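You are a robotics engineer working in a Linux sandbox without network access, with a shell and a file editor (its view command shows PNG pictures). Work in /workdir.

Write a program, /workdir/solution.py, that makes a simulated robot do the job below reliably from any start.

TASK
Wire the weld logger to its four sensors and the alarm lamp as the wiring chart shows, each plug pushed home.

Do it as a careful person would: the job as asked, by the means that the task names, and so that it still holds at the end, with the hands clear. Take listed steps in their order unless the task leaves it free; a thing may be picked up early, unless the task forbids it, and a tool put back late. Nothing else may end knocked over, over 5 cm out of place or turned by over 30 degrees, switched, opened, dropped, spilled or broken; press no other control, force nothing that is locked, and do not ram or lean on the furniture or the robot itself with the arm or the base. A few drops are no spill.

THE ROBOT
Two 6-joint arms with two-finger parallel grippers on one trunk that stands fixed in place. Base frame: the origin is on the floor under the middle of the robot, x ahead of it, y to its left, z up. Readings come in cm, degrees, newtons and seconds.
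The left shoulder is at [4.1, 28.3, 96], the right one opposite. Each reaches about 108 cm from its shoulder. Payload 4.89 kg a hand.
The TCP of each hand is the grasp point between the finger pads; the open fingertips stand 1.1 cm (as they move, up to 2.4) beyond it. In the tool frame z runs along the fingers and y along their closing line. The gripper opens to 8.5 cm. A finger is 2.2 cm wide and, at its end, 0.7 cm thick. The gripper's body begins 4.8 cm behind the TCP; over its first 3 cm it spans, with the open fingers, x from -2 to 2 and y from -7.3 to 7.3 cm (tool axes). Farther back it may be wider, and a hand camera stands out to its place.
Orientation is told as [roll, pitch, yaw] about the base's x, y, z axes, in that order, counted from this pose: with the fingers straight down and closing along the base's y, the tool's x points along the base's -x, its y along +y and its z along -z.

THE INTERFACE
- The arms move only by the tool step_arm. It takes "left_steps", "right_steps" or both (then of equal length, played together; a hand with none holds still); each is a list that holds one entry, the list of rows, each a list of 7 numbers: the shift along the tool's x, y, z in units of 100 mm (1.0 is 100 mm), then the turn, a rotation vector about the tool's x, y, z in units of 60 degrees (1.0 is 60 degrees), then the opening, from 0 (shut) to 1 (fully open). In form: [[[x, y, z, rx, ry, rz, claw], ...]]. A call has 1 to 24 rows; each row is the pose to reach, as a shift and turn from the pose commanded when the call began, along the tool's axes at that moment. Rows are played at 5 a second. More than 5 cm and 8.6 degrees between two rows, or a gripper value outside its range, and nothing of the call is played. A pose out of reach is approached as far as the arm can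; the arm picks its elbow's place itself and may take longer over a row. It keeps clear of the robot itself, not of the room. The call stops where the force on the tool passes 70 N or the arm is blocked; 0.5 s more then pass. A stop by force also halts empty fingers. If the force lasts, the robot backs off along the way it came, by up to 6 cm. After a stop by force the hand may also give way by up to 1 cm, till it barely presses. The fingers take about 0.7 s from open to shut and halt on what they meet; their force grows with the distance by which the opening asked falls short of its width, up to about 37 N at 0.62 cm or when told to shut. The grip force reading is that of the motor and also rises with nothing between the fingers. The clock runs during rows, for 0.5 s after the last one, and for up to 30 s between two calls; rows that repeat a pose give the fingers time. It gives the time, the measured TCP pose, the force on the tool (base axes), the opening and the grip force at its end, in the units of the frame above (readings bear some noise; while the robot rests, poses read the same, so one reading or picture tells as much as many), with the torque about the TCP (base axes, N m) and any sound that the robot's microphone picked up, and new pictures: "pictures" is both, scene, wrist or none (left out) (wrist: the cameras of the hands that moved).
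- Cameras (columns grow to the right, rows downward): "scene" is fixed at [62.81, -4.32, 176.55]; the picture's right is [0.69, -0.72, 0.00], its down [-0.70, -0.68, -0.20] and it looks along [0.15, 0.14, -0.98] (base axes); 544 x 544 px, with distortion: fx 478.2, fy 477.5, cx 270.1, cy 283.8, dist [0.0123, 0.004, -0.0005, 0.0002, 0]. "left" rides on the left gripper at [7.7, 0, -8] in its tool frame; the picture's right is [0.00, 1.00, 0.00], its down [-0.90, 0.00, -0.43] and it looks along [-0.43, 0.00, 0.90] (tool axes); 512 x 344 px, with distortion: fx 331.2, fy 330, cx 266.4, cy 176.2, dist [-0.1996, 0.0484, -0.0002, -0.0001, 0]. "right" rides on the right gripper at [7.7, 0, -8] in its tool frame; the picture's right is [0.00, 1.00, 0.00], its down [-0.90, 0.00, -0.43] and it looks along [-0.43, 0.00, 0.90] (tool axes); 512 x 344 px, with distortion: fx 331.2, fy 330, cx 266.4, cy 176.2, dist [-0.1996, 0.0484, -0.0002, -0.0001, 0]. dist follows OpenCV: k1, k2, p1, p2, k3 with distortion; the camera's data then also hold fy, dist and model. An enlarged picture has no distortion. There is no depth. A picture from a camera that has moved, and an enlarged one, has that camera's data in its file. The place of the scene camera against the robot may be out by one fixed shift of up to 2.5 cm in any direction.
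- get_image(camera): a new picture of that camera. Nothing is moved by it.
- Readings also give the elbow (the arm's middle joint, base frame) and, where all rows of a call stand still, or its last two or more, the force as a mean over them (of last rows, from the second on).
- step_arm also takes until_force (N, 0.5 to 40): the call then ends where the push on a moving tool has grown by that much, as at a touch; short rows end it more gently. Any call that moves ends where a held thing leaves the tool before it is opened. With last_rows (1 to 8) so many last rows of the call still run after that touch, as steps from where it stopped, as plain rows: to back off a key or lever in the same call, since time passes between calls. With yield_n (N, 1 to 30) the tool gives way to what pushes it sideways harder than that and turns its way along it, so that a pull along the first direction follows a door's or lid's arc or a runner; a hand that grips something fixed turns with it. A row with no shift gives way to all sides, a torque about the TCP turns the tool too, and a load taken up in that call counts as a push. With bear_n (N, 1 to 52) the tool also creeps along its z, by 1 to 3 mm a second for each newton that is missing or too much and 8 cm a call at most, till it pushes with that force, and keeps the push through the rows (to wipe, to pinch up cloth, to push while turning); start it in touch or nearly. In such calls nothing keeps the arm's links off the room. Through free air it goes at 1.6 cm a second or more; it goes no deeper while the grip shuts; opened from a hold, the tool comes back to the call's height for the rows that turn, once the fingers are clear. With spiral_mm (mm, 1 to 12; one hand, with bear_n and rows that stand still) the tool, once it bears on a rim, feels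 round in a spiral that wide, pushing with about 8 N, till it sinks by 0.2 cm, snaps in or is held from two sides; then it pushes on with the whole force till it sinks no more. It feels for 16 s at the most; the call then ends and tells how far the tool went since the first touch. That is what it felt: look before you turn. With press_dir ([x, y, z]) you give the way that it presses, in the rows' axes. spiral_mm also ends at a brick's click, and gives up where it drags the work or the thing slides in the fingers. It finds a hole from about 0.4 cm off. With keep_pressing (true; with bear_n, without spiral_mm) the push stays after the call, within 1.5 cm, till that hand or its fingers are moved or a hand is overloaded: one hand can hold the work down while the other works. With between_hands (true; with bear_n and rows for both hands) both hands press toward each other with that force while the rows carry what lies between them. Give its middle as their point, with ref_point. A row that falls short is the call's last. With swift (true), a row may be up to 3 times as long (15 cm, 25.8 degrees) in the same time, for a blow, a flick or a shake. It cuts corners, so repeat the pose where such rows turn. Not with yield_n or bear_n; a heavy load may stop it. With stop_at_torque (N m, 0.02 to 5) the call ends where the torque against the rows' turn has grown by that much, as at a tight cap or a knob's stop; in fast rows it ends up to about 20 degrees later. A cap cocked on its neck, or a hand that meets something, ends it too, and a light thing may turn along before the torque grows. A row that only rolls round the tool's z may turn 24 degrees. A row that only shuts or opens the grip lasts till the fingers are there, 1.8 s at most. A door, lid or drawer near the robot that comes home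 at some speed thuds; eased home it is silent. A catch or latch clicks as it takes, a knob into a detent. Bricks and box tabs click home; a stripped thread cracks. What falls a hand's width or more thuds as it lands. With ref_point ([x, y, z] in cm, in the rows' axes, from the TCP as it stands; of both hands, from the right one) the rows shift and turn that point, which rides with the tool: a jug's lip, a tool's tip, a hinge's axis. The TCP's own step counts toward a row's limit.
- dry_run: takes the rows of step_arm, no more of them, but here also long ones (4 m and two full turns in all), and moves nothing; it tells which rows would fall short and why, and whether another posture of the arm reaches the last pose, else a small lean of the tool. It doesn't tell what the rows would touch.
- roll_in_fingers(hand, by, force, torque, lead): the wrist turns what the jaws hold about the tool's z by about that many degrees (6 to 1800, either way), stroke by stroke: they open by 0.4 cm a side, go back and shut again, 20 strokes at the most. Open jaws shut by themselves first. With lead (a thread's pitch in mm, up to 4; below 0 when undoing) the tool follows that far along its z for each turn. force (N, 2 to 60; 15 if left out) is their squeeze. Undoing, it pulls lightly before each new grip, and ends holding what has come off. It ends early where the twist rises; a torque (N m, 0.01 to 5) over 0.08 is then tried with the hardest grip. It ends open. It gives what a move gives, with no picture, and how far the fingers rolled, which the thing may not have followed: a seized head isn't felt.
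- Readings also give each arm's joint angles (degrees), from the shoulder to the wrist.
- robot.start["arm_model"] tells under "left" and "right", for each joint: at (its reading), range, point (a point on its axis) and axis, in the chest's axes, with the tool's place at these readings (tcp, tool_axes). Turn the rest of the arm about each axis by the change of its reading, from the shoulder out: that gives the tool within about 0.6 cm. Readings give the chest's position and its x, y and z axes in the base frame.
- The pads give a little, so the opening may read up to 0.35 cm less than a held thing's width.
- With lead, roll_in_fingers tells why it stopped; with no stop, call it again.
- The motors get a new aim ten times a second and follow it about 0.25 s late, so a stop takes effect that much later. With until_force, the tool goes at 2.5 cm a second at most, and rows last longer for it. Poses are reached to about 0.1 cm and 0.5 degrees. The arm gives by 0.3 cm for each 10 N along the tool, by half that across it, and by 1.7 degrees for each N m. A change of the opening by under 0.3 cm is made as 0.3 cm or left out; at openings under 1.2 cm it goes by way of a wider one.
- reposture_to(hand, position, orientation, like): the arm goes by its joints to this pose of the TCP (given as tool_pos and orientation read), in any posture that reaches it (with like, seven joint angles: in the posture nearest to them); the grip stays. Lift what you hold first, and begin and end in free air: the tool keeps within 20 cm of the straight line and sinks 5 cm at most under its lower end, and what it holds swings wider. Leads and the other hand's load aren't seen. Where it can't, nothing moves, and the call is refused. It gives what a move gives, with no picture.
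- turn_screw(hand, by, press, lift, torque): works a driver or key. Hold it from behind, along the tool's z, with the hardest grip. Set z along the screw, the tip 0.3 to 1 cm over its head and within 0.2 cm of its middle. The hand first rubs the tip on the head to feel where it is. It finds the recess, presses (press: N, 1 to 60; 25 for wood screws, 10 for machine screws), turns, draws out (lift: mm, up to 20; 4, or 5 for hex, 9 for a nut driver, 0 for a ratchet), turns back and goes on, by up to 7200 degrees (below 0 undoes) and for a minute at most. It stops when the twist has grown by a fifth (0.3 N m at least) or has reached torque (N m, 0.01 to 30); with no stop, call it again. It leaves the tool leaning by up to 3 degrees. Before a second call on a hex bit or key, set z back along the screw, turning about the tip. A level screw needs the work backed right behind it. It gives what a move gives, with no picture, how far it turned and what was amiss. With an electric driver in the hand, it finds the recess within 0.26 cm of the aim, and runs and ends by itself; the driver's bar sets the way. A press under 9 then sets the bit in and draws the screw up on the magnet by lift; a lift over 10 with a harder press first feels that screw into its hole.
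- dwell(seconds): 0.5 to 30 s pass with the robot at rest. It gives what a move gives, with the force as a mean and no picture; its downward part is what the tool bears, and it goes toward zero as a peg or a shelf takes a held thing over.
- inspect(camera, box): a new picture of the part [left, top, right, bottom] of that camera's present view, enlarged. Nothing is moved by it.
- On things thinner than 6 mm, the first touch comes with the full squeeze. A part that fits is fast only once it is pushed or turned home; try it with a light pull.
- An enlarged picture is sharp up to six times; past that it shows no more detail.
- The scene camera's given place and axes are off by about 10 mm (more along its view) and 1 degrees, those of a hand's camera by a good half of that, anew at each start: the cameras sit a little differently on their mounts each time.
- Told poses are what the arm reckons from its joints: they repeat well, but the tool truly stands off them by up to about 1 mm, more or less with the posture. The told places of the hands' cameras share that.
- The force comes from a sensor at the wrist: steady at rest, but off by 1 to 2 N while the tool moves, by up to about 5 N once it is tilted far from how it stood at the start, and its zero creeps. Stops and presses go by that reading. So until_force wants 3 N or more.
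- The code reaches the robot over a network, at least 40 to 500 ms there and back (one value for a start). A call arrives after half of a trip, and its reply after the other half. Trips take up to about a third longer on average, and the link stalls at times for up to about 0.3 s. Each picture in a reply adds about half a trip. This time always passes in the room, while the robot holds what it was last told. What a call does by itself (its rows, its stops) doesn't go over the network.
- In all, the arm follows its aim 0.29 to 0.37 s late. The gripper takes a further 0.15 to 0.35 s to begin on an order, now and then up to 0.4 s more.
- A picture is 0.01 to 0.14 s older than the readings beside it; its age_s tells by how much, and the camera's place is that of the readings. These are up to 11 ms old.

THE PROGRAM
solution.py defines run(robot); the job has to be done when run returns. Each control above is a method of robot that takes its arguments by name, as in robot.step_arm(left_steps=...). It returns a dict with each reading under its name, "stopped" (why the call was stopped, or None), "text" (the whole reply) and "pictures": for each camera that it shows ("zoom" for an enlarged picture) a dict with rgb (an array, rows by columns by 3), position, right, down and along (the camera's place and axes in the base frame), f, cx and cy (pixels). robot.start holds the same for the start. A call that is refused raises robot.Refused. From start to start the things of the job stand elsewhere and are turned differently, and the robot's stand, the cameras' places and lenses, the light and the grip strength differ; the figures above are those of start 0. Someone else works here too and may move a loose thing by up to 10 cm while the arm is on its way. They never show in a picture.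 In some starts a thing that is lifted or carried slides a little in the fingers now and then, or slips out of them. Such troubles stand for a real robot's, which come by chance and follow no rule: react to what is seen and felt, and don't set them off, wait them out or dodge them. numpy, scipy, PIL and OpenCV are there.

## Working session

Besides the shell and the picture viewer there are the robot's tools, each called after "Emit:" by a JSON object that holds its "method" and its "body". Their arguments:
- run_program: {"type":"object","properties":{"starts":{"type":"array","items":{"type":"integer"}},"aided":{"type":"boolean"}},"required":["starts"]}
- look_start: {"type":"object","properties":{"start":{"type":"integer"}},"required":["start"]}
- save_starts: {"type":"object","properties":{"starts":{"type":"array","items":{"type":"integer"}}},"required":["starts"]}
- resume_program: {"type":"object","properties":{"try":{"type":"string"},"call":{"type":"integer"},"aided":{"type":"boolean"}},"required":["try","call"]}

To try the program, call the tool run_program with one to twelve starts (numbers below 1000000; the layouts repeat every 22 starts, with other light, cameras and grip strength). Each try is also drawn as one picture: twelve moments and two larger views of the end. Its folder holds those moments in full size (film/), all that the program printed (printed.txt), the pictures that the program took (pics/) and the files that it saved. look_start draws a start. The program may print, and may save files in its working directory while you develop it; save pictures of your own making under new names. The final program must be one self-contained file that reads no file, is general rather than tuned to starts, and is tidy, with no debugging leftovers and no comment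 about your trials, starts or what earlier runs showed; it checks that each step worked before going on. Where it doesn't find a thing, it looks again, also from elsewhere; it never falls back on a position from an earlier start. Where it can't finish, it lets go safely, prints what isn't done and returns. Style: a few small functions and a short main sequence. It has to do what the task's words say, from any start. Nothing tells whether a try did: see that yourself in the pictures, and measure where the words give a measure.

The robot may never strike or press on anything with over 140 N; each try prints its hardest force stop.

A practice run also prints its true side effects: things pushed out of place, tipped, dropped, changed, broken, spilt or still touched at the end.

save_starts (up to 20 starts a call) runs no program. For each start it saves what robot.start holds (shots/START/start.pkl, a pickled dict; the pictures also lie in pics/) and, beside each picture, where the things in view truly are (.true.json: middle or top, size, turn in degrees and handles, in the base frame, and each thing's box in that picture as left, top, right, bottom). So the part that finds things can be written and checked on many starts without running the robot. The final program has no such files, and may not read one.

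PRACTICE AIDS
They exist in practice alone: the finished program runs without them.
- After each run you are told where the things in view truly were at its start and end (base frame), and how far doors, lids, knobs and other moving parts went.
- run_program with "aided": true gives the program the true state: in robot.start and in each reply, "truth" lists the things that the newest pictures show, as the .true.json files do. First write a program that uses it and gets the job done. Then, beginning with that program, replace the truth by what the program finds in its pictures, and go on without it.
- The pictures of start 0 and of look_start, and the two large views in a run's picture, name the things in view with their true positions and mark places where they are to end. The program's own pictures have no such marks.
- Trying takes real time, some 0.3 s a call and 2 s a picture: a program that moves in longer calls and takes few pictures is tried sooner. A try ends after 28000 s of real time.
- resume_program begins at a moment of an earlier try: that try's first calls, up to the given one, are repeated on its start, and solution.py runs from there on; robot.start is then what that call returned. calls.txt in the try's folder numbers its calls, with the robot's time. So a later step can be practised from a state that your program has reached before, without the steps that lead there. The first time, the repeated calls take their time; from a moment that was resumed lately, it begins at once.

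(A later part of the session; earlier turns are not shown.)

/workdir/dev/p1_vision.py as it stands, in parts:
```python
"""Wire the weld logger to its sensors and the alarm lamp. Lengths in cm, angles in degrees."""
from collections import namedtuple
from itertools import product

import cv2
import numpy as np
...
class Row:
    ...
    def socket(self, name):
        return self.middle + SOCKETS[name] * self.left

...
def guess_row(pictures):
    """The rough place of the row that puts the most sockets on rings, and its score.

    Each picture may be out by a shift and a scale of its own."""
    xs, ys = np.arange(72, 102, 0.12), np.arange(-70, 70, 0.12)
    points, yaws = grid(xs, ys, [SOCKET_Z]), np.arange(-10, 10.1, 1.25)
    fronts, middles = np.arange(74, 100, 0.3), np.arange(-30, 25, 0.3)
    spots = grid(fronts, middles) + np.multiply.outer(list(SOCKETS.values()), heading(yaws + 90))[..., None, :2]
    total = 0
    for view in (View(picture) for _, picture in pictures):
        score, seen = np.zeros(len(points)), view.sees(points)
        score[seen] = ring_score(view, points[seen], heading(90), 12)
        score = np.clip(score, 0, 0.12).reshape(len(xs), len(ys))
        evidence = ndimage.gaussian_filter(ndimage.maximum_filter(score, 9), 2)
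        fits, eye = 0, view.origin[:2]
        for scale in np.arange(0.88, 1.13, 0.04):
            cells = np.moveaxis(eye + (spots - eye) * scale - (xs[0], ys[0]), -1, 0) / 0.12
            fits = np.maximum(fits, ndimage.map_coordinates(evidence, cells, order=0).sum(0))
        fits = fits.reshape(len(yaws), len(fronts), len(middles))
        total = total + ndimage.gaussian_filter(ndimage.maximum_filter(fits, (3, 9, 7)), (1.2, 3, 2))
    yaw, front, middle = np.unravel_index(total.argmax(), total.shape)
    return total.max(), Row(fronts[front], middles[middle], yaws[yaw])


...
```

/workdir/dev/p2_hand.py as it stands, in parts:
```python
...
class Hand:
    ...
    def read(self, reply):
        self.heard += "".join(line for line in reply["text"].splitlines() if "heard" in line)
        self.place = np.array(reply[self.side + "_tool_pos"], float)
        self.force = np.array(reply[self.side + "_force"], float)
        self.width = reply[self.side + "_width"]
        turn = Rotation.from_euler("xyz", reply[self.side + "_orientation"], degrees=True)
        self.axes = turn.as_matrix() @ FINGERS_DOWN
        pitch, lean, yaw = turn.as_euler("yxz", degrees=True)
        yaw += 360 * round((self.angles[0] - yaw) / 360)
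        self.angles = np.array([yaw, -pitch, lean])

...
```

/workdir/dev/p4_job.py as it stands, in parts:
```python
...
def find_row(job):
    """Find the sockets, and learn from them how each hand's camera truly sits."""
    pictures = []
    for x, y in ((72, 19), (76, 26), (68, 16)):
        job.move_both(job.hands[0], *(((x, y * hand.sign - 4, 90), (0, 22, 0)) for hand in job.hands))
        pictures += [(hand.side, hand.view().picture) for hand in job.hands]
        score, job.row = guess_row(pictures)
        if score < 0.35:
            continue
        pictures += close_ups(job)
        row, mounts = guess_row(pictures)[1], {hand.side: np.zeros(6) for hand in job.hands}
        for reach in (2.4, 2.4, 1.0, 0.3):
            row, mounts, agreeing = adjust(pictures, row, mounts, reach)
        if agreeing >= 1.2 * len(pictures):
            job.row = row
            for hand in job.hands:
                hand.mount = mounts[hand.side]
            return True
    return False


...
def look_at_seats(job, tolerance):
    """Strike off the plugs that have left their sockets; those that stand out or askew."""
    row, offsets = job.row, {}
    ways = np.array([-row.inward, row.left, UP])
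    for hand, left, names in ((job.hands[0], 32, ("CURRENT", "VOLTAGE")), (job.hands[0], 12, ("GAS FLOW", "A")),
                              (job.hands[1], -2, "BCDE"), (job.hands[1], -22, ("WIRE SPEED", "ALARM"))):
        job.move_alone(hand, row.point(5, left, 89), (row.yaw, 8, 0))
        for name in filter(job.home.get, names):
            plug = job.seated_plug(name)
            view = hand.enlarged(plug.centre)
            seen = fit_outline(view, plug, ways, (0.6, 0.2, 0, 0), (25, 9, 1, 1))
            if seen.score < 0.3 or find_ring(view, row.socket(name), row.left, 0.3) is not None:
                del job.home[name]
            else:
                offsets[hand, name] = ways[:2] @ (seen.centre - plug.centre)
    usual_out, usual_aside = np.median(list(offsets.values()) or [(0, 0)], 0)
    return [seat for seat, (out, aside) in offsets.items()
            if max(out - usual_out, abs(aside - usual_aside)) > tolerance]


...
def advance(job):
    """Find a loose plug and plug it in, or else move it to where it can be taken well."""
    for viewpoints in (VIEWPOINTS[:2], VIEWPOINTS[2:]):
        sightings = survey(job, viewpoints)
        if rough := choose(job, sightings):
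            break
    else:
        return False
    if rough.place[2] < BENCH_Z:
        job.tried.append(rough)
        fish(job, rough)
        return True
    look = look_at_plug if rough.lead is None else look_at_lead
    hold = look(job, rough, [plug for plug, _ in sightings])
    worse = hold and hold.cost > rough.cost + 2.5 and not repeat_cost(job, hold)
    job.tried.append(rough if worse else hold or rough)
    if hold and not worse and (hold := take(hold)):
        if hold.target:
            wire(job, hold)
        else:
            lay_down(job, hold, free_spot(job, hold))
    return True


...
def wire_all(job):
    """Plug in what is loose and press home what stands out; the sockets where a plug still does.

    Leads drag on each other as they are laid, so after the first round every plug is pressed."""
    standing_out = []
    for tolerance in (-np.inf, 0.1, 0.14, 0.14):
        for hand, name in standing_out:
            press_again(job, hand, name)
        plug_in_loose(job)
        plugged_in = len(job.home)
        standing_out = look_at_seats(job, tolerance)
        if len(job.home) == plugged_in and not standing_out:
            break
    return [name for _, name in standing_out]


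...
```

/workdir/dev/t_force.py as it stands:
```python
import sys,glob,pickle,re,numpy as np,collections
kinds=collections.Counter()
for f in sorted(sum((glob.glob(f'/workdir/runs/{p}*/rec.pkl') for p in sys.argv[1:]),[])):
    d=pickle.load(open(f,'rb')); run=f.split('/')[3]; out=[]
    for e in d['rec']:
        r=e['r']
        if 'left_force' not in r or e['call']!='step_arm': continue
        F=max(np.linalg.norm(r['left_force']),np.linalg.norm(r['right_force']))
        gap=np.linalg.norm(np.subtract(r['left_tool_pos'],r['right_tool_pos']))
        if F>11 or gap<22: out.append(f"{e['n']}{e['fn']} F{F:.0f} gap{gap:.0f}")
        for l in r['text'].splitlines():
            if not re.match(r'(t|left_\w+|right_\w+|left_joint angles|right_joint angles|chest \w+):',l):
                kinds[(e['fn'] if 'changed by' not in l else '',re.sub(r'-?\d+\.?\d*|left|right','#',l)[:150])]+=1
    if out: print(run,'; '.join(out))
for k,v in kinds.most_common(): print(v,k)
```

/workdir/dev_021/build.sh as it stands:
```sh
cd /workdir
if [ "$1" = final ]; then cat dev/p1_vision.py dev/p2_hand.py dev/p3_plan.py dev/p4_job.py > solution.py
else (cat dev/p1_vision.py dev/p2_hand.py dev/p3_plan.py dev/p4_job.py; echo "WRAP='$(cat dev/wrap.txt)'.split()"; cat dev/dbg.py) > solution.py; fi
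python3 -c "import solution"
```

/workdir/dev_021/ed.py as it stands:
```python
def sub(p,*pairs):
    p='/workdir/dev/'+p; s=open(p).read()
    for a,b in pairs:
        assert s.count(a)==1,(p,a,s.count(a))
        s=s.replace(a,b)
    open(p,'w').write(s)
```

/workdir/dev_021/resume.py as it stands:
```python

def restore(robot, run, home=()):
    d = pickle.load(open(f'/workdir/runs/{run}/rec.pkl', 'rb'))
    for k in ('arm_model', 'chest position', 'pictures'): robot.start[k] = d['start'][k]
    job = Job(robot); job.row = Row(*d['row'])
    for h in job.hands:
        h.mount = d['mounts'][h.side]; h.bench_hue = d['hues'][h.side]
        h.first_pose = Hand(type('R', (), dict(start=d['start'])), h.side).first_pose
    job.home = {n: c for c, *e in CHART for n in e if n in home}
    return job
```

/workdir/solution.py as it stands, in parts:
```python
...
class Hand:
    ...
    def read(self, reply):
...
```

View /workdir/runs/032_start155/film.png

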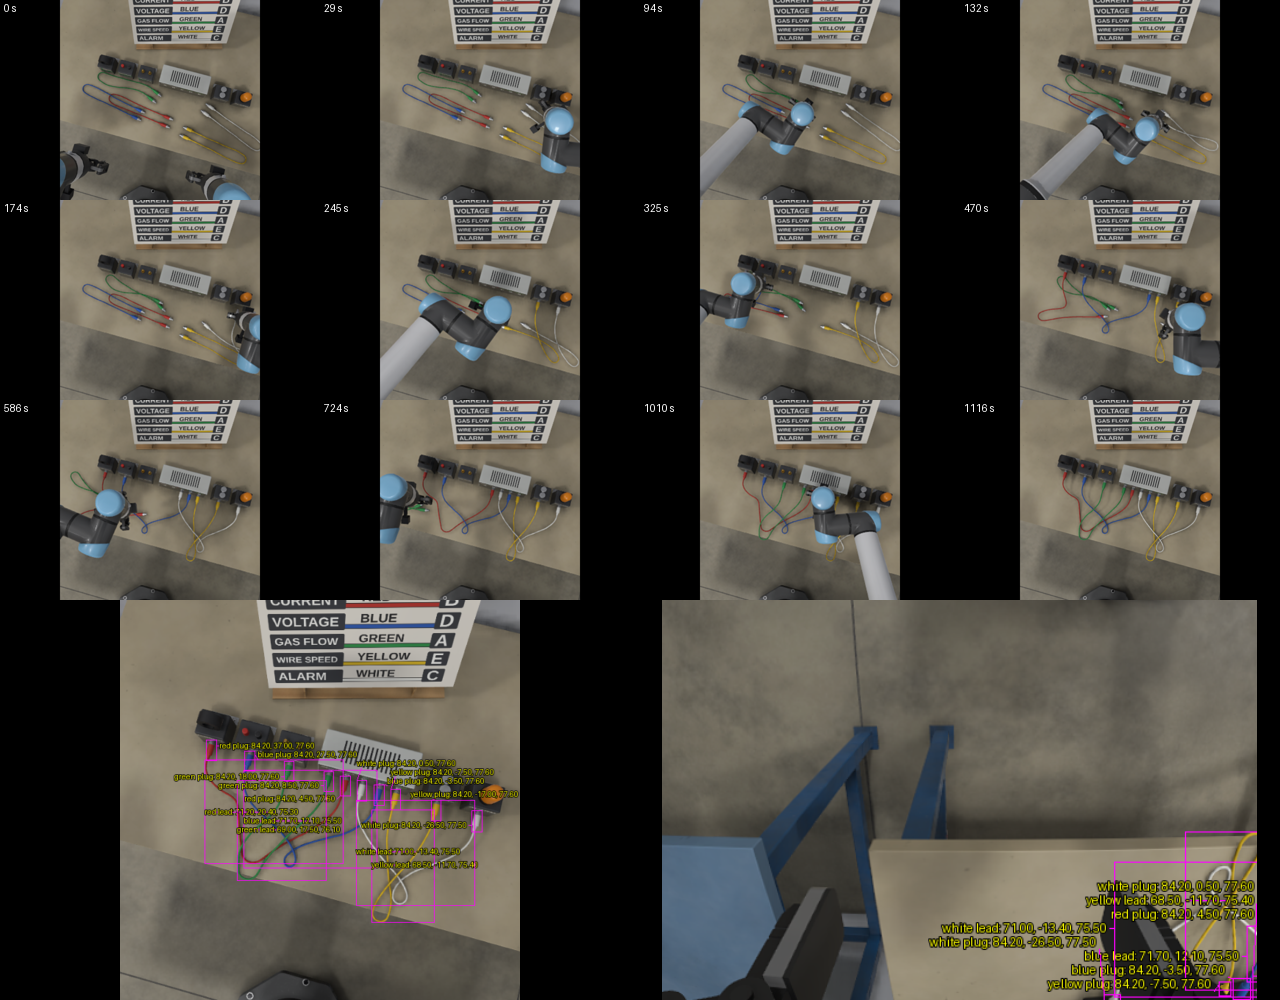

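Emit:
{"method": "run_program", "body": {"starts": [161,164,165,169,170,172,173,174,175,176,177,180]}}

```text
start 161: the program ran to its end; ended at 929 s after 376 calls; force stops 0; side effects: none; picture: runs/033_start161/film.png
truly, at the start (base frame, cm): red lead middle [61.2, 15.3, 74.4]; red plug middle [61.2, -1.1, 74.7], turned -176.0 degrees; red plug middle [63.7, -1.1, 74.7], turned -171.0 degrees; blue lead middle [67.9, 8.7, 74.3]; blue plug middle [74.2, -6.6, 74.7], turned 28.0 degrees; blue plug middle [77.7, -4.8, 74.7], turned 41.0 degrees; green lead middle [72.3, 21.8, 74.3]; green plug middle [76.5, 5.7, 74.7], turned 62.0 degrees; green plug middle [80.2, 7.1, 74.7], turned 36.0 degrees; yellow lead middle [62.5, -31.4, 74.3]; yellow plug middle [63.8, -14.8, 74.7], turned -1.0 degrees; yellow plug middle [67.7, -15.6, 74.7], turned 53.0 degrees; white lead middle [78.9, -36.2, 74.3]; white plug middle [78.4, -19.6, 74.7], turned 30.0 degrees; white plug middle [82.4, -20.0, 74.7], turned 10.0 degrees
truly, at the end (base frame, cm): red lead middle [73.0, 10.6, 76.2]; red plug middle [84.2, -5.5, 77.6], turned 89.0 degrees; red plug middle [84.2, 27.0, 77.6], turned 93.0 degrees; blue lead middle [69.9, 2.7, 75.6]; blue plug middle [84.2, -13.5, 77.6], turned -93.0 degrees; blue plug middle [84.2, 17.5, 77.6], turned -93.0 degrees; green lead middle [68.0, 3.7, 75.4]; green plug middle [84.2, -1.5, 77.6], turned 99.0 degrees; green plug middle [84.2, 8.0, 77.6], turned 100.0 degrees; yellow lead middle [71.1, -18.3, 75.7]; yellow plug middle [84.2, -27.0, 77.6], turned -5.0 degrees; yellow plug middle [84.2, -17.5, 77.6], turned 84.0 degrees; white lead middle [71.8, -23.0, 75.5]; white plug middle [84.2, -36.5,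 77.6], turned -73.0 degrees; white plug middle [84.2, -9.5, 77.6], turned -89.0 degrees
home 10 calls 376

start 164: the program ran to its end; ended at 1185 s after 456 calls; force stops 0; side effects: none; picture: runs/033_start164/film.png
truly, at the start (base frame, cm): red lead middle [67.4, 20.0, 74.3]; red plug middle [64.5, 5.3, 74.7], turned -6.0 degrees; red plug middle [68.0, 3.3, 74.7], turned 133.0 degrees; blue lead middle [72.1, 31.7, 74.4]; blue plug middle [70.0, 14.4, 74.7], turned 4.0 degrees; blue plug middle [72.6, 16.3, 74.7], turned 169.0 degrees; green lead middle [73.3, 21.3, 74.8]; green plug middle [75.0, 7.4, 74.7], turned 170.0 degrees; green plug middle [78.5, 4.4, 74.7], turned 16.0 degrees; yellow lead middle [59.6, -21.8, 74.1]; yellow plug middle [61.2, -5.3, 74.7], turned -13.0 degrees; yellow plug middle [65.1, -6.2, 74.7], turned -13.0 degrees; white lead middle [82.3, -21.3, 74.3]; white plug middle [76.4, -6.7, 74.7], turned 59.0 degrees; white plug middle [79.8, -4.7, 74.7], turned 38.0 degrees
truly, at the end (base frame, cm): red lead middle [71.5, 19.0, 76.4]; red plug middle [84.2, 37.0, 77.6], turned 100.0 degrees; red plug middle [84.2, 4.5, 77.7], turned 84.0 degrees; blue lead middle [70.7, 13.7, 76.1]; blue plug middle [84.2, -3.5, 77.6], turned 99.0 degrees; blue plug middle [84.2, 27.5, 77.6], turned -90.0 degrees; green lead middle [69.3, 17.7, 76.0]; green plug middle [84.2, 18.0, 77.6], turned 69.0 degrees; green plug middle [84.2, 8.5, 77.6], turned 2.0 degrees; yellow lead middle [73.5, -20.8, 75.6]; yellow plug middle [84.2, -17.0, 77.5], turned -86.0 degrees; yellow plug middle [84.2, -7.5, 77.6], turned -90.0 degrees; white lead middle [78.3, -14.4, 75.5]; white plug middle [84.2, -26.5, 77.6], turned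 85.0 degrees; white plug middle [84.2, 0.5, 77.6], turned -91.0 degrees
home 10 calls 456

start 165: the program ran to its end; ended at 822 s after 318 calls; force stops 0; side effects: none; picture: runs/033_start165/film.png
truly, at the start (base frame, cm): red lead middle [63.8, 21.8, 73.0]; red plug middle [65.9, 5.5, 74.8], turned -160.0 degrees; red plug middle [70.2, 6.9, 74.7], turned -161.0 degrees; blue lead middle [61.2, 9.6, 70.2]; blue plug middle [67.5, -3.5, 74.8], turned 26.0 degrees; blue plug middle [70.8, -1.2, 74.9], turned 172.0 degrees; green lead middle [81.3, 5.0, 74.3]; green plug middle [77.5, -11.2, 74.7], turned 33.0 degrees; green plug middle [81.5, -11.6, 74.7], turned 9.0 degrees; yellow lead middle [71.9, -46.2, 74.3]; yellow plug middle [72.2, -29.6, 74.7], turned 2.0 degrees; yellow plug middle [76.1, -30.2, 74.7], turned 57.0 degrees; white lead middle [80.2, -37.9, 74.3]; white plug middle [81.1, -21.3, 74.7], turned 25.0 degrees; white plug middle [85.1, -22.0, 74.7], turned 6.0 degrees
truly, at the end (base frame, cm): red lead middle [75.3, 4.8, 76.1]; red plug middle [89.2, 22.0, 77.6], turned -88.0 degrees; red plug middle [89.2, -10.5, 77.6], turned -76.0 degrees; blue lead middle [79.0, -2.5, 76.5]; blue plug middle [89.2, 12.5, 77.6], turned 88.0 degrees; blue plug middle [89.2, -18.5, 77.6], turned -86.0 degrees; green lead middle [74.4, 1.3, 75.3]; green plug middle [89.2, 3.0, 77.6], turned 106.0 degrees; green plug middle [89.2, -6.5, 77.6], turned 156.0 degrees; yellow lead middle [78.7, -19.2, 75.8]; yellow plug middle [89.2, -32.0, 77.6], turned -74.0 degrees; yellow plug middle [89.2, -22.5, 77.6], turned -75.0 degrees; white lead middle [74.4, -28.1, 75.3]; white plug middle [89.2, -14.5, 77.6], turned 84.0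 degrees; white plug middle [89.2, -41.5, 77.6], turned -86.0 degrees
home 10 calls 318

start 169: the program ran to its end; ended at 929 s after 337 calls; force stops 0; side effects: none; picture: runs/033_start169/film.png
truly, at the start (base frame, cm): red lead middle [78.6, 5.4, 74.4]; red plug middle [74.4, -10.4, 74.7], turned 32.0 degrees; red plug middle [78.3, -10.7, 74.7], turned 152.0 degrees; blue lead middle [67.1, 13.1, 74.3]; blue plug middle [67.2, -3.5, 74.7], turned 20.0 degrees; blue plug middle [71.2, -3.0, 74.7], turned 44.0 degrees; green lead middle [81.4, 12.5, 74.4]; green plug middle [79.9, -2.6, 74.7], turned 35.0 degrees; green plug middle [83.6, -4.0, 74.7], turned -9.0 degrees; yellow lead middle [70.2, -32.5, 74.3]; yellow plug middle [63.3, -17.4, 74.7], turned 28.0 degrees; yellow plug middle [67.1, -16.2, 74.7], turned 82.0 degrees; white lead middle [78.8, -37.7, 74.3]; white plug middle [74.1, -21.7, 74.7], turned 44.0 degrees; white plug middle [78.0, -21.1, 74.7], turned 25.0 degrees
truly, at the end (base frame, cm): red lead middle [79.8, 9.4, 75.8]; red plug middle [84.2, -10.5, 77.6], turned 100.0 degrees; red plug middle [84.2, 22.0, 77.6], turned 95.0 degrees; blue lead middle [69.9, -3.1, 75.5]; blue plug middle [84.2, -18.5, 77.6], turned -99.0 degrees; blue plug middle [84.2, 12.5, 77.6], turned -93.0 degrees; green lead middle [69.4, 1.9, 75.3]; green plug middle [84.2, 3.0, 77.6], turned -91.0 degrees; green plug middle [84.2, -6.5, 77.6], turned -92.0 degrees; yellow lead middle [70.1, -31.7, 75.2]; yellow plug middle [84.2, -32.0, 77.6], turned -91.0 degrees; yellow plug middle [84.2, -22.5, 77.6], turned -72.0 degrees; white lead middle [75.8, -32.0, 75.6]; white plug middle [84.2, -14.5, 77.6], turned -92.0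 degrees; white plug middle [84.2, -41.5, 77.6], turned -89.0 degrees
home 10 calls 337

start 170: the program ran to its end; ended at 817 s after 331 calls; force stops 0; side effects: none; picture: runs/033_start170/film.png
truly, at the start (base frame, cm): red lead middle [67.5, 12.2, 74.4]; red plug middle [72.1, -4.4, 74.7], turned 26.0 degrees; red plug middle [75.3, -1.7, 74.7], turned 19.0 degrees; blue lead middle [63.6, 18.8, 74.3]; blue plug middle [66.5, 2.6, 74.7], turned 134.0 degrees; blue plug middle [70.3, 3.5, 74.7], turned -162.0 degrees; green lead middle [81.9, 20.3, 74.3]; green plug middle [78.4, 4.7, 74.7], turned -7.0 degrees; green plug middle [82.2, 3.5, 74.7], turned -10.0 degrees; yellow lead middle [55.3, -26.4, 69.4]; yellow plug middle [61.9, -12.9, 74.8], turned -33.0 degrees; yellow plug middle [64.7, -16.0, 74.8], turned -40.0 degrees; white lead middle [81.2, -27.2, 74.3]; white plug middle [76.8, -11.1, 74.7], turned 43.0 degrees; white plug middle [80.8, -10.6, 74.7], turned 24.0 degrees
truly, at the end (base frame, cm): red lead middle [70.2, 10.7, 75.3]; red plug middle [84.2, -5.5, 77.6], turned 107.0 degrees; red plug middle [84.2, 27.0, 77.6], turned -93.0 degrees; blue lead middle [71.9, 2.0, 75.7]; blue plug middle [84.2, 17.5, 77.6], turned -104.0 degrees; blue plug middle [84.2, -13.5, 77.6], turned 123.0 degrees; green lead middle [73.7, 11.5, 75.2]; green plug middle [84.2, 8.0, 77.6], turned 106.0 degrees; green plug middle [84.2, -1.5, 77.6], turned -126.0 degrees; yellow lead middle [69.3, -25.0, 75.4]; yellow plug middle [84.2, -27.0, 77.6], turned -90.0 degrees; yellow plug middle [84.2, -17.5, 77.6], turned -86.0 degrees; white lead middle [78.1, -23.8, 75.5]; white plug middle [84.2, -9.5, 77.6], turned -119.0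 degrees; white plug middle [84.2, -36.5, 77.6], turned 89.0 degrees
home 10 calls 331

start 172: the program ran to its end; ended at 845 s after 324 calls; force stops 0; side effects: none; picture: runs/033_start172/film.png
truly, at the start (base frame, cm): red lead middle [67.7, 14.9, 74.3]; red plug middle [68.6, -1.9, 74.7], turned 162.0 degrees; red plug middle [72.4, -0.6, 74.7], turned -167.0 degrees; blue lead middle [71.1, 23.1, 74.3]; blue plug middle [69.4, 6.6, 74.7], turned 16.0 degrees; blue plug middle [73.3, 6.7, 74.7], turned 43.0 degrees; green lead middle [80.5, 22.4, 74.3]; green plug middle [77.5, 6.1, 74.7], turned 36.0 degrees; green plug middle [81.4, 5.8, 74.7], turned 12.0 degrees; yellow lead middle [63.0, -29.9, 74.3]; yellow plug middle [62.9, -13.3, 74.7], turned 3.0 degrees; yellow plug middle [66.9, -13.8, 74.7], turned 58.0 degrees; white lead middle [80.7, -36.2, 74.3]; white plug middle [80.8, -19.6, 74.7], turned 28.0 degrees; white plug middle [84.7, -20.1, 74.7], turned 9.0 degrees
truly, at the end (base frame, cm): red lead middle [70.2, 16.3, 75.5]; red plug middle [84.2, -0.5, 77.6], turned -102.0 degrees; red plug middle [84.2, 32.0, 77.6], turned -113.0 degrees; blue lead middle [69.9, 6.8, 75.6]; blue plug middle [84.2, -8.5, 77.6], turned 97.0 degrees; blue plug middle [84.2, 22.5, 77.6], turned 97.0 degrees; green lead middle [68.1, 9.3, 75.2]; green plug middle [84.2, 3.5, 77.6], turned -91.0 degrees; green plug middle [84.2, 13.0, 77.6], turned 91.0 degrees; yellow lead middle [68.5, -16.6, 75.2]; yellow plug middle [84.2, -22.0, 77.5], turned -47.0 degrees; yellow plug middle [84.2, -12.5, 77.6], turned -79.0 degrees; white lead middle [71.0, -18.4, 75.7]; white plug middle [84.2, -31.5, 77.6], turned 88.0 degrees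; white plug middle [84.2, -4.5, 77.6], turned -86.0 degrees
home 10 calls 324

start 173: the program ran to its end; ended at 933 s after 391 calls; force stops 0; side effects: none; picture: runs/033_start173/film.png
truly, at the start (base frame, cm): red lead middle [80.8, 17.0, 74.3]; red plug middle [74.8, 1.5, 74.7], turned 96.0 degrees; red plug middle [78.7, 0.5, 74.7], turned 96.0 degrees; blue lead middle [68.8, 16.9, 74.3]; blue plug middle [66.6, 0.4, 74.7], turned 13.0 degrees; blue plug middle [70.6, 0.4, 74.7], turned 37.0 degrees; green lead middle [80.6, 32.6, 74.4]; green plug middle [79.9, 16.6, 74.7], turned 38.0 degrees; green plug middle [83.9, 16.0, 74.7], turned 8.0 degrees; yellow lead middle [58.2, -32.3, 73.0]; yellow plug middle [64.2, -17.1, 74.7], turned -33.0 degrees; yellow plug middle [67.7, -19.2, 74.7], turned -32.0 degrees; white lead middle [81.8, -36.7, 74.3]; white plug middle [79.5, -21.0, 74.7], turned 43.0 degrees; white plug middle [83.3, -19.9, 74.7], turned 24.0 degrees
truly, at the end (base frame, cm): red lead middle [76.8, 18.0, 75.7]; red plug middle [84.2, -0.5, 77.6], turned -88.0 degrees; red plug middle [84.2, 32.0, 77.6], turned 143.0 degrees; blue lead middle [71.7, 7.0, 75.7]; blue plug middle [84.2, 22.5, 77.6], turned 143.0 degrees; blue plug middle [84.2, -8.5, 77.6], turned -132.0 degrees; green lead middle [76.4, 17.3, 75.3]; green plug middle [84.2, 13.0, 77.6], turned 92.0 degrees; green plug middle [84.2, 3.5, 77.6], turned -97.0 degrees; yellow lead middle [68.0, -16.2, 75.4]; yellow plug middle [84.2, -12.5, 77.6], turned -90.0 degrees; yellow plug middle [84.2, -22.0, 77.6], turned -83.0 degrees; white lead middle [73.1, -18.5, 76.9]; white plug middle [84.2, -31.5, 77.7], turned 111.0 degrees; white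 plug middle [84.2, -4.5, 77.6], turned -88.0 degrees
home 10 calls 391

start 174: the program ran to its end; ended at 779 s after 317 calls; force stops 0; side effects: none; picture: runs/033_start174/film.png
truly, at the start (base frame, cm): red lead middle [60.9, 16.0, 74.2]; red plug middle [65.1, -0.1, 74.7], turned -160.0 degrees; red plug middle [68.8, 1.4, 74.7], turned -160.0 degrees; blue lead middle [69.4, 26.3, 74.3]; blue plug middle [68.0, 9.8, 74.7], turned 26.0 degrees; blue plug middle [72.0, 9.9, 74.7], turned 39.0 degrees; green lead middle [82.9, 26.4, 74.3]; green plug middle [80.8, 11.6, 74.7], turned -13.0 degrees; green plug middle [81.7, 9.9, 74.7], turned 110.0 degrees; yellow lead middle [68.3, -29.5, 74.3]; yellow plug middle [66.2, -13.1, 74.7], turned 10.0 degrees; yellow plug middle [70.2, -13.0, 74.7], turned 65.0 degrees; white lead middle [77.9, -24.4, 74.3]; white plug middle [76.8, -7.8, 74.7], turned 32.0 degrees; white plug middle [80.8, -8.0, 74.7], turned 13.0 degrees
truly, at the end (base frame, cm): red lead middle [73.2, 14.2, 76.0]; red plug middle [84.2, 32.0, 77.6], turned -90.0 degrees; red plug middle [84.2, -0.5, 77.6], turned 90.0 degrees; blue lead middle [71.9, 11.0, 75.8]; blue plug middle [84.2, -8.5, 77.6], turned 125.0 degrees; blue plug middle [84.2, 22.5, 77.6], turned -99.0 degrees; green lead middle [71.7, 14.0, 75.3]; green plug middle [84.2, 13.0, 77.6], turned 91.0 degrees; green plug middle [84.2, 3.5, 77.6], turned 89.0 degrees; yellow lead middle [68.2, -19.6, 75.4]; yellow plug middle [84.2, -12.5, 77.6], turned -89.0 degrees; yellow plug middle [84.2, -22.0, 77.6], turned -85.0 degrees; white lead middle [69.4, -17.7, 75.4]; white plug middle [84.2, -4.5, 77.6], turned -74.0 degrees; white plug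 middle [84.2, -31.5, 77.6], turned 88.0 degrees
home 10 calls 317

start 175: the program ran to its end; ended at 751 s after 304 calls; force stops 0; side effects: none; picture: runs/033_start175/film.png
truly, at the start (base frame, cm): red lead middle [60.4, 14.5, 74.0]; red plug middle [66.4, -1.0, 74.7], turned -152.0 degrees; red plug middle [69.9, 0.9, 74.7], turned -152.0 degrees; blue lead middle [75.3, 30.0, 74.3]; blue plug middle [69.1, 14.6, 74.7], turned -2.0 degrees; blue plug middle [73.0, 13.5, 74.7], turned 22.0 degrees; green lead middle [81.6, 15.6, 74.3]; green plug middle [77.3, 0.2, 74.7], turned 8.0 degrees; green plug middle [81.1, -1.0, 74.7], turned -13.0 degrees; yellow lead middle [67.5, -33.6, 74.3]; yellow plug middle [63.7, -17.5, 74.7], turned 16.0 degrees; yellow plug middle [67.7, -17.0, 74.7], turned 71.0 degrees; white lead middle [80.8, -36.2, 74.3]; white plug middle [79.9, -20.3, 74.7], turned 34.0 degrees; white plug middle [83.8, -19.6, 74.7], turned 17.0 degrees
truly, at the end (base frame, cm): red lead middle [74.5, 13.8, 76.1]; red plug middle [84.2, 32.0, 77.6], turned -90.0 degrees; red plug middle [84.2, -0.5, 77.6], turned 94.0 degrees; blue lead middle [71.4, 10.0, 75.8]; blue plug middle [84.2, -8.5, 77.6], turned 95.0 degrees; blue plug middle [84.2, 22.5, 77.6], turned -140.0 degrees; green lead middle [69.5, 2.9, 75.6]; green plug middle [84.2, 3.5, 77.6], turned -162.0 degrees; green plug middle [84.2, 13.0, 77.6], turned 91.0 degrees; yellow lead middle [69.2, -20.2, 75.3]; yellow plug middle [84.2, -22.0, 77.6], turned 75.0 degrees; yellow plug middle [84.2, -12.5, 77.6], turned 79.0 degrees; white lead middle [71.1, -17.8, 75.5]; white plug middle [84.2, -31.5, 77.6], turned 88.0 degrees; white plug middle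 [84.2, -4.5, 77.6], turned 90.0 degrees
home 10 calls 304

start 176: the program ran to its end; ended at 972 s after 388 calls; force stops 0; side effects: none; picture: runs/033_start176/film.png
truly, at the start (base frame, cm): red lead middle [69.3, 17.2, 74.3]; red plug middle [68.7, 0.6, 74.7], turned 17.0 degrees; red plug middle [72.6, 1.0, 74.7], turned 18.0 degrees; blue lead middle [73.8, 30.1, 74.4]; blue plug middle [69.0, 14.4, 74.7], turned 164.0 degrees; blue plug middle [73.6, 13.2, 74.8], turned -151.0 degrees; green lead middle [76.8, 19.2, 74.4]; green plug middle [78.6, 2.6, 74.7], turned -172.0 degrees; green plug middle [82.4, 3.6, 74.7], turned -169.0 degrees; yellow lead middle [66.8, -25.2, 74.3]; yellow plug middle [66.3, -8.6, 74.7], turned 5.0 degrees; yellow plug middle [70.3, -9.0, 74.7], turned 59.0 degrees; white lead middle [81.6, -33.9, 74.3]; white plug middle [78.9, -17.5, 74.7], turned 37.0 degrees; white plug middle [82.9, -17.4, 74.7], turned 18.0 degrees
truly, at the end (base frame, cm): red lead middle [74.3, 13.9, 76.1]; red plug middle [84.2, 32.0, 77.6], turned -91.0 degrees; red plug middle [84.2, -0.5, 77.6], turned -100.0 degrees; blue lead middle [71.4, 10.5, 75.6]; blue plug middle [84.2, -8.5, 77.6], turned 178.0 degrees; blue plug middle [84.2, 22.5, 77.6], turned -96.0 degrees; green lead middle [72.1, 14.5, 75.5]; green plug middle [84.2, 13.0, 77.6], turned 90.0 degrees; green plug middle [84.2, 3.5, 77.6], turned -89.0 degrees; yellow lead middle [72.5, -10.0, 75.6]; yellow plug middle [84.2, -22.0, 77.6], turned -88.0 degrees; yellow plug middle [84.2, -12.5, 77.6], turned 77.0 degrees; white lead middle [71.0, -18.2, 75.3]; white plug middle [84.2, -31.5, 77.6], turned -74.0 degrees; white plug middle [84.2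, -4.5, 77.5], turned -53.0 degrees
home 10 calls 388

start 177: the program ran to its end; ended at 1052 s after 373 calls; force stops 0; side effects: none; picture: runs/033_start177/film.png
truly, at the start (base frame, cm): red lead middle [72.9, 20.2, 74.3]; red plug middle [68.5, 4.2, 74.7], turned 95.0 degrees; red plug middle [72.5, 3.6, 74.7], turned 117.0 degrees; blue lead middle [73.6, 33.7, 74.4]; blue plug middle [68.4, 17.9, 74.7], turned 125.0 degrees; blue plug middle [72.2, 17.1, 74.7], turned 164.0 degrees; green lead middle [82.9, 28.4, 74.3]; green plug middle [78.8, 13.2, 74.7], turned -12.0 degrees; green plug middle [82.4, 11.6, 74.7], turned -14.0 degrees; yellow lead middle [64.9, -23.1, 74.3]; yellow plug middle [65.7, -6.5, 74.7], turned 0.0 degrees; yellow plug middle [69.7, -7.2, 74.7], turned 55.0 degrees; white lead middle [74.7, -29.2, 74.3]; white plug middle [78.8, -13.1, 74.7], turned 14.0 degrees; white plug middle [82.5, -14.6, 74.7], turned -6.0 degrees
truly, at the end (base frame, cm): red lead middle [73.2, 20.2, 75.8]; red plug middle [84.2, 37.0, 77.6], turned -93.0 degrees; red plug middle [84.2, 4.5, 77.6], turned 95.0 degrees; blue lead middle [72.8, 13.0, 76.2]; blue plug middle [84.2, 27.5, 77.6], turned -95.0 degrees; blue plug middle [84.2, -3.4, 77.6], turned -101.0 degrees; green lead middle [75.6, 22.0, 76.9]; green plug middle [84.2, 18.0, 77.6], turned -96.0 degrees; green plug middle [84.2, 8.5, 77.6], turned -90.0 degrees; yellow lead middle [69.0, -14.8, 75.3]; yellow plug middle [84.2, -17.0, 77.6], turned -43.0 degrees; yellow plug middle [84.2, -7.5, 77.6], turned -72.0 degrees; white lead middle [71.1, -12.9, 75.5]; white plug middle [84.2, -26.5, 77.6], turned -78.0 degrees; white plug middle [84.2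, 0.5, 77.6], turned -86.0 degrees
home 10 calls 373

start 180: the program ran to its end; ended at 793 s after 303 calls; force stops 0; side effects: none; picture: runs/033_start180/film.png
truly, at the start (base frame, cm): red lead middle [69.1, 19.7, 74.3]; red plug middle [66.8, 3.3, 74.7], turned 80.0 degrees; red plug middle [70.8, 3.2, 74.7], turned 162.0 degrees; blue lead middle [83.6, 8.2, 74.4]; blue plug middle [77.4, -6.3, 74.7], turned -1.0 degrees; blue plug middle [81.2, -8.9, 74.7], turned -16.0 degrees; green lead middle [86.0, 18.6, 74.4]; green plug middle [83.4, 2.0, 74.7], turned 175.0 degrees; green plug middle [89.7, 2.4, 74.7], turned 169.0 degrees; yellow lead middle [78.1, -44.2, 74.5]; yellow plug middle [69.3, -30.2, 74.7], turned -144.0 degrees; yellow plug middle [74.3, -28.4, 74.7], turned -162.0 degrees; white lead middle [85.4, -36.7, 74.3]; white plug middle [79.2, -21.5, 74.7], turned -163.0 degrees; white plug middle [83.3, -20.1, 74.7], turned 30.0 degrees
truly, at the end (base frame, cm): red lead middle [77.1, 5.7, 75.8]; red plug middle [89.2, 22.0, 77.6], turned -100.0 degrees; red plug middle [89.2, -10.5, 77.6], turned -94.0 degrees; blue lead middle [82.3, 1.7, 75.7]; blue plug middle [89.2, 12.5, 77.6], turned 101.0 degrees; blue plug middle [89.2, -18.5, 77.6], turned 87.0 degrees; green lead middle [75.9, 4.0, 75.3]; green plug middle [89.2, 3.0, 77.6], turned -99.0 degrees; green plug middle [89.2, -6.5, 77.6], turned 92.0 degrees; yellow lead middle [83.0, -18.1, 76.7]; yellow plug middle [89.2, -32.0, 77.6], turned 92.0 degrees; yellow plug middle [89.2, -22.5, 77.6], turned -96.0 degrees; white lead middle [74.4, -27.9, 75.3]; white plug middle [89.2, -14.5, 77.6], turned 87.0 degrees; white plug middle [89.2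, -41.5, 77.6], turned 1.0 degrees
home 10 calls 303
```

```bash
cd /workdir; python3 dev/t_force.py 033 | grep -v "^[0-9]* ("; python3 dev/sum.py $(cd runs; ls -d 033*) | sed 's/\[[0-9]* press_again F\] pressed/P/g; s/SEATS.*OUT:/SEATS/; s/  CURRENT  VOLTAGE  GAS FLOW  A  B  C  D  E  WIRE SPEED  ALARM P P P P P P P P P P/all/' | grep -v "SEATS *$" | grep -v SEATSall| grep -E "=====|MISS|NOT|LOST|F\]|thud|pop|fish|SEATS|fit"| cut -c1-260; python3 dev/sum.py 033_start164 -f | cut -c1-200 | head -70
```

```text
033_start176 45take F14 gap70
===== 033_start161
72 side l r63,-5 >CURR c0.0 fit(0.2,0.3,r4,.78) snap
208 side r w72,-23 s-0.1 >C c2.6 [213 carry F]
===== 033_start164
180 side l b74,10 ln-7. s0.2 >VOLT c2.4 fit(0.0,-0.1,r-5,.67) snap
225 side l g76,-2 s-0.1 >A c1.1 sc0.39 NOTSEEN
266 side l g79,6 s-1.2 >A c0.2 [271 carry F] [272 carry F]
281 side l g79,6 s-1.2 >A c2.2 [286 carry F] [287 carry F]
432 SEATS  WIRE SPEED P
===== 033_start165
===== 033_start169
155 side l g73,2 >GAS  c0.0 fit(-0.2,-0.1,r-6,.63) snap
===== 033_start170
===== 033_start172
133 side r w72,-21 s-1.2 >C c0.6 sc0.55 MISS[3.13, 3.13, 3.16, 3.13]
===== 033_start173
183 side r y75,-30 s-1.2 >WIRE c0.3 sc0.42 fit(0.1,0.1,r0,.54) snap
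226 side l g68,11 s-1.8 >A c3.6 [231 carry LOST]
240 side l g68,11 s-1.2 >A c4.7 [245 carry LOST]
268 side l g67,16 >A c0.2 fit(-0.0,-0.1,r-5,.69) snap
===== 033_start174
44 side r w81,-8 ln-7. >ALAR c1.0 fit(0.2,0.3,r4,.62) snap
119 side r b68,12 >D c0.3 [124 carry LOST]
195 side l r72,1 s-0.1 >B c3.0 fit(0.8,1.1,r16,.74) snap
===== 033_start175
===== 033_start176
41 end l g82,4 c3.2 MISS[6.44, 3.43, 6.39, 6.39]
225 side l b67,11 >VOLT c0.3 [230 carry LOST]
250 side l b69,6 >VOLT c0.0 fit(-0.1,-0.1,r-6,.66) snap
===== 033_start177
197 end l r72,8 c4.5 sc0.47 to [-4.53 -0.9 [202 carry F]
210 end l g74,6 c6.9 sc0.51 [214 take LOST] MISS[6.45, 3.45, 6.39, 6.45]
===== 033_start180
===== 033_start164

[26] g75,7 g78,4 r64,5 r68,3 b70,14 b72,16 w76,-7 w80,-5 y65,-6 y61,-5
28 side r y61,-5 >WIRE c0.0 snap
[41] g75,7 g78,4 r64,5 r68,3 b70,14 b72,16 w80,-5 w76,-7 y74,-9
44 end l w80,-5 c3.3 to [-4.09 4.7
[56] g75,7 g78,4 r64,5 r68,3 b70,14 b72,16 w76,-0 w75,-3 y74,-9
59 side l r65,5 >CURR c0.0 snap
[72] g75,6 g78,4 r68,6 b72,16 b70,14 w76,-0 w75,-3 y74,-9
74 side r y74,-9 >E c0.0 snap
[87] g78,4 g75,6 r68,6 b72,16 b70,14 w76,-0 w75,-3
90 end l g78,4 c3.7 to [-7.85 -4.41
[102] g70,0 g75,6 r68,6 b72,15 b70,14 w76,-0 w75,-3
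105 side l g75,6 >GAS  c0.0 snap
[118] g70,5 r68,6 b72,15 b70,15 w76,-0 w75,-3
121 end l w76,-0 c3.3 to [-4.17 -4.4
[133] g70,5 r68,6 b72,15 b70,15 w72,-4 w76,-4
135 side r w76,-4 s-1.2 >ALAR c0.1 snap
[148] g70,5 r68,6 b72,15 b70,15 w68,-2
151 side l w68,-2 >C c0.0 snap
[165] g70,5 r68,6 b72,15 b70,15
167 end l b72,15 c3.2 sc0.58 to [ 2.75 -5.1
[178] g70,5 r68,6 b71,13 b74,10
180 side l b74,10 ln-7. s0.2 >VOLT c2.4 fit(0.0,-0.1,r-5,.67) snap
[193] g70,6 r68,6 b70,15
195 side l b71,15 >D c2.4 to [ 4.14 -4.4
[206] g70,6 r68,6 b74,13
208 side l b74,13 >D c0.0 snap
[222] g76,-2 r70,4
225 side l g76,-2 s-0.1 >A c1.1 sc0.39 NOTSEEN
[229] g76,-2 r70,4
232 side l r70,4 >B c0.0 snap
[250] g84,0?.27
252 lead10 l g84,0 c4.5 sc0.27 to [-19.63 -2.32
[263] g79,6
266 side l g79,6 s-1.2 >A c0.2 [271 carry F] [272 carry F]
[278] g79,6
281 side l g79,6 s-1.2 >A c2.2 [286 carry F] [287 carry F]
[293] g79,6
296 side l g79,5 s-1.8 >A c4.7 sc0.59 to [-7.79 -5.11
[308] g72,1
311 side l g72,1 >A c0.0 snap
336 SEATS 0.26/-0.02/.54 0.26/0.00/.55 0.18/0.01/.50 0.18/0.00/.57 -0.05/-0.19/.54 0.17/-0.01/.78 0.19/0.06/.64 0.23/-0.02/.62 0.06/-0.06/.54 0.20/0.05/.61 OUT:  CURRENT  VOLTAGE  GAS FLOW  A  B  C  D
432 SEATS 0.28/0.01/.55 0.28/-0.01/.55 0.17/0.02/.50 0.19/0.01/.58 0.25/0.04/.61 0.19/-0.01/.76 0.17/0.02/.65 0.22/0.00/.63 0.09/-0.07/.55 0.20/0.03/.61 OUT:  WIRE SPEED [438 press_again F] pressed
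455 SEATS 0.25/-0.02/.55 0.26/-0.02/.54 0.17/0.02/.50 0.18/0.01/.57 0.27/0.06/.61 0.22/0.00/.76 0.21/0.03/.65 0.26/0.02/.64 0.11/-0.04/.56 0.18/0.03/.61 OUT: 
```

```bash
cd /workdir/dev; python3 - <<'E'
from ed import sub
sub('p1_vision.py',
('"""Wire the weld logger to its sensors and the alarm lamp. Lengths in cm, angles in degrees."""',
'''"""Wire the weld logger to its sensors and the alarm lamp. Lengths in cm, angles in degrees.

The hands' cameras find the row of sockets. Then, plug by plug: look over the bench, choose a hold,
take the plug and push it home, or lay it where it can be taken better. Last, check every socket.
"""'''),
("The rough place of the row that puts the most sockets on rings, and its score.","The score and the rough place of the row that puts the most sockets on rings."),
)
sub('p4_job.py',
("Find the sockets, and learn from them how each hand's camera truly sits.","Find the sockets, and learn from them how each hand's camera truly sits; False if they don't show."),
("Strike off the plugs that have left their sockets; those that stand out or askew.","Strike off the plugs that have left their sockets, and tell which ones stand out or askew."),
("Find a loose plug and plug it in, or else move it to where it can be taken well.","Plug in a loose plug, or else move it to where it can be taken well; False if none is found."),
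("Plug in what is loose and press home what stands out; the sockets where a plug still does.","Plug in what is loose, press home what stands out, and tell the sockets where a plug still does."),
("Leads drag on each other as they are laid, so after the first round every plug is pressed.","A lead that is moved tugs at its neighbours, so the first round counts every plug as standing out."),
)
E
cd /workdir; sh dev/build.sh final; wc -l solution.py; python3 -m pyflakes solution.py 2>&1 | head; awk 'length>115' solution.py | wc -l; grep -nE "open\(|print\(|pickle|truth|import " solution.py; grep -niE "start[s ]|trial|\brun[s ]|debug|earlier" solution.py | head -20
python3 - <<'E'
import ast,collections,re
src=open('/workdir/solution.py').read(); t=ast.parse(src)
F=[(n.end_lineno-n.lineno+1,n.name) for n in ast.walk(t) if isinstance(n,ast.FunctionDef)]
print(len(F),sorted(F)[-8:])
names=[n for _,n in F]+[x.id for n in t.body if isinstance(n,ast.Assign) for tg in n.targets for x in ast.walk(tg) if isinstance(x,ast.Name)]
print([n for n in names if len(re.findall(r'\b'+n+r'\b',src))<2])
for a in set(re.findall(r'self\.(\w+)',src)):
    if len(re.findall(r'\.'+a+r'\b',src))<2: print('unused attr',a)
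E
```

```text
1189 solution.py
python3.13: No module named pyflakes
0
6:from collections import namedtuple
7:from itertools import product
9:import cv2
10:import numpy as np
11:from scipy import ndimage
12:from scipy.optimize import least_squares
13:from scipy.spatial.transform import Rotation
1189:            print("Not done: no plug is seen to be home in", name)
110:        if name.startswith("soft "):
864:    start = eye + (tail - eye) * (eye[2] - LEAD_Z) / (eye[2] - SOCKET_Z)
111 [(21, 'plug_in'), (22, 'advance'), (22, 'guess_row'), (25, 'free_spot'), (25, 'side_holds'), (26, 'adjust'), (28, 'follow_lead'), (37, 'make_layer')]
['run']
unused attr make_layer
unused attr force
```

```bash
cd /workdir/dev; python3 - <<'E'
from ed import sub
sub('p2_hand.py',("""        self.force = np.array(reply[self.side + "_force"], float)\n""",""))
E
cd /workdir; sh dev/build.sh final; grep -n "\.force\b" solution.py dev/dbg.py dev/resume.py; cp -r dev dev_034; md5sum solution.py; tail -32 solution.py
```

```text
c76141bc329982322d9acfc61d6e2fa1  solution.py
    """Go on while plugs are loose; after a pop, see which one was pulled out."""
    while len(job.home) < len(SOCKETS) and len(job.tried) < 60:
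        pops = job.hands[0].heard.count("pop")
        if not advance(job):
            return
        if job.hands[0].heard.count("pop") > pops:
            look_at_seats(job, np.inf)


def wire_all(job):
    """Plug in what is loose, press home what stands out, and tell the sockets where a plug still does.

    A lead that is moved tugs at its neighbours, so the first round counts every plug as standing out."""
    standing_out = []
    for tolerance in (-np.inf, 0.1, 0.14, 0.14):
        for hand, name in standing_out:
            press_again(job, hand, name)
        plug_in_loose(job)
        plugged_in = len(job.home)
        standing_out = look_at_seats(job, tolerance)
        if len(job.home) == plugged_in and not standing_out:
            break
    return [name for _, name in standing_out]


def run(robot):
    job = Job(robot)
    doubtful = wire_all(job) if find_row(job) else []
    job.move_alone(job.hands[0], *job.parked(job.hands[0]))
    for name in SOCKETS:
        if name not in job.home or name in doubtful:
            print("Not done: no plug is seen to be home in", name)
```

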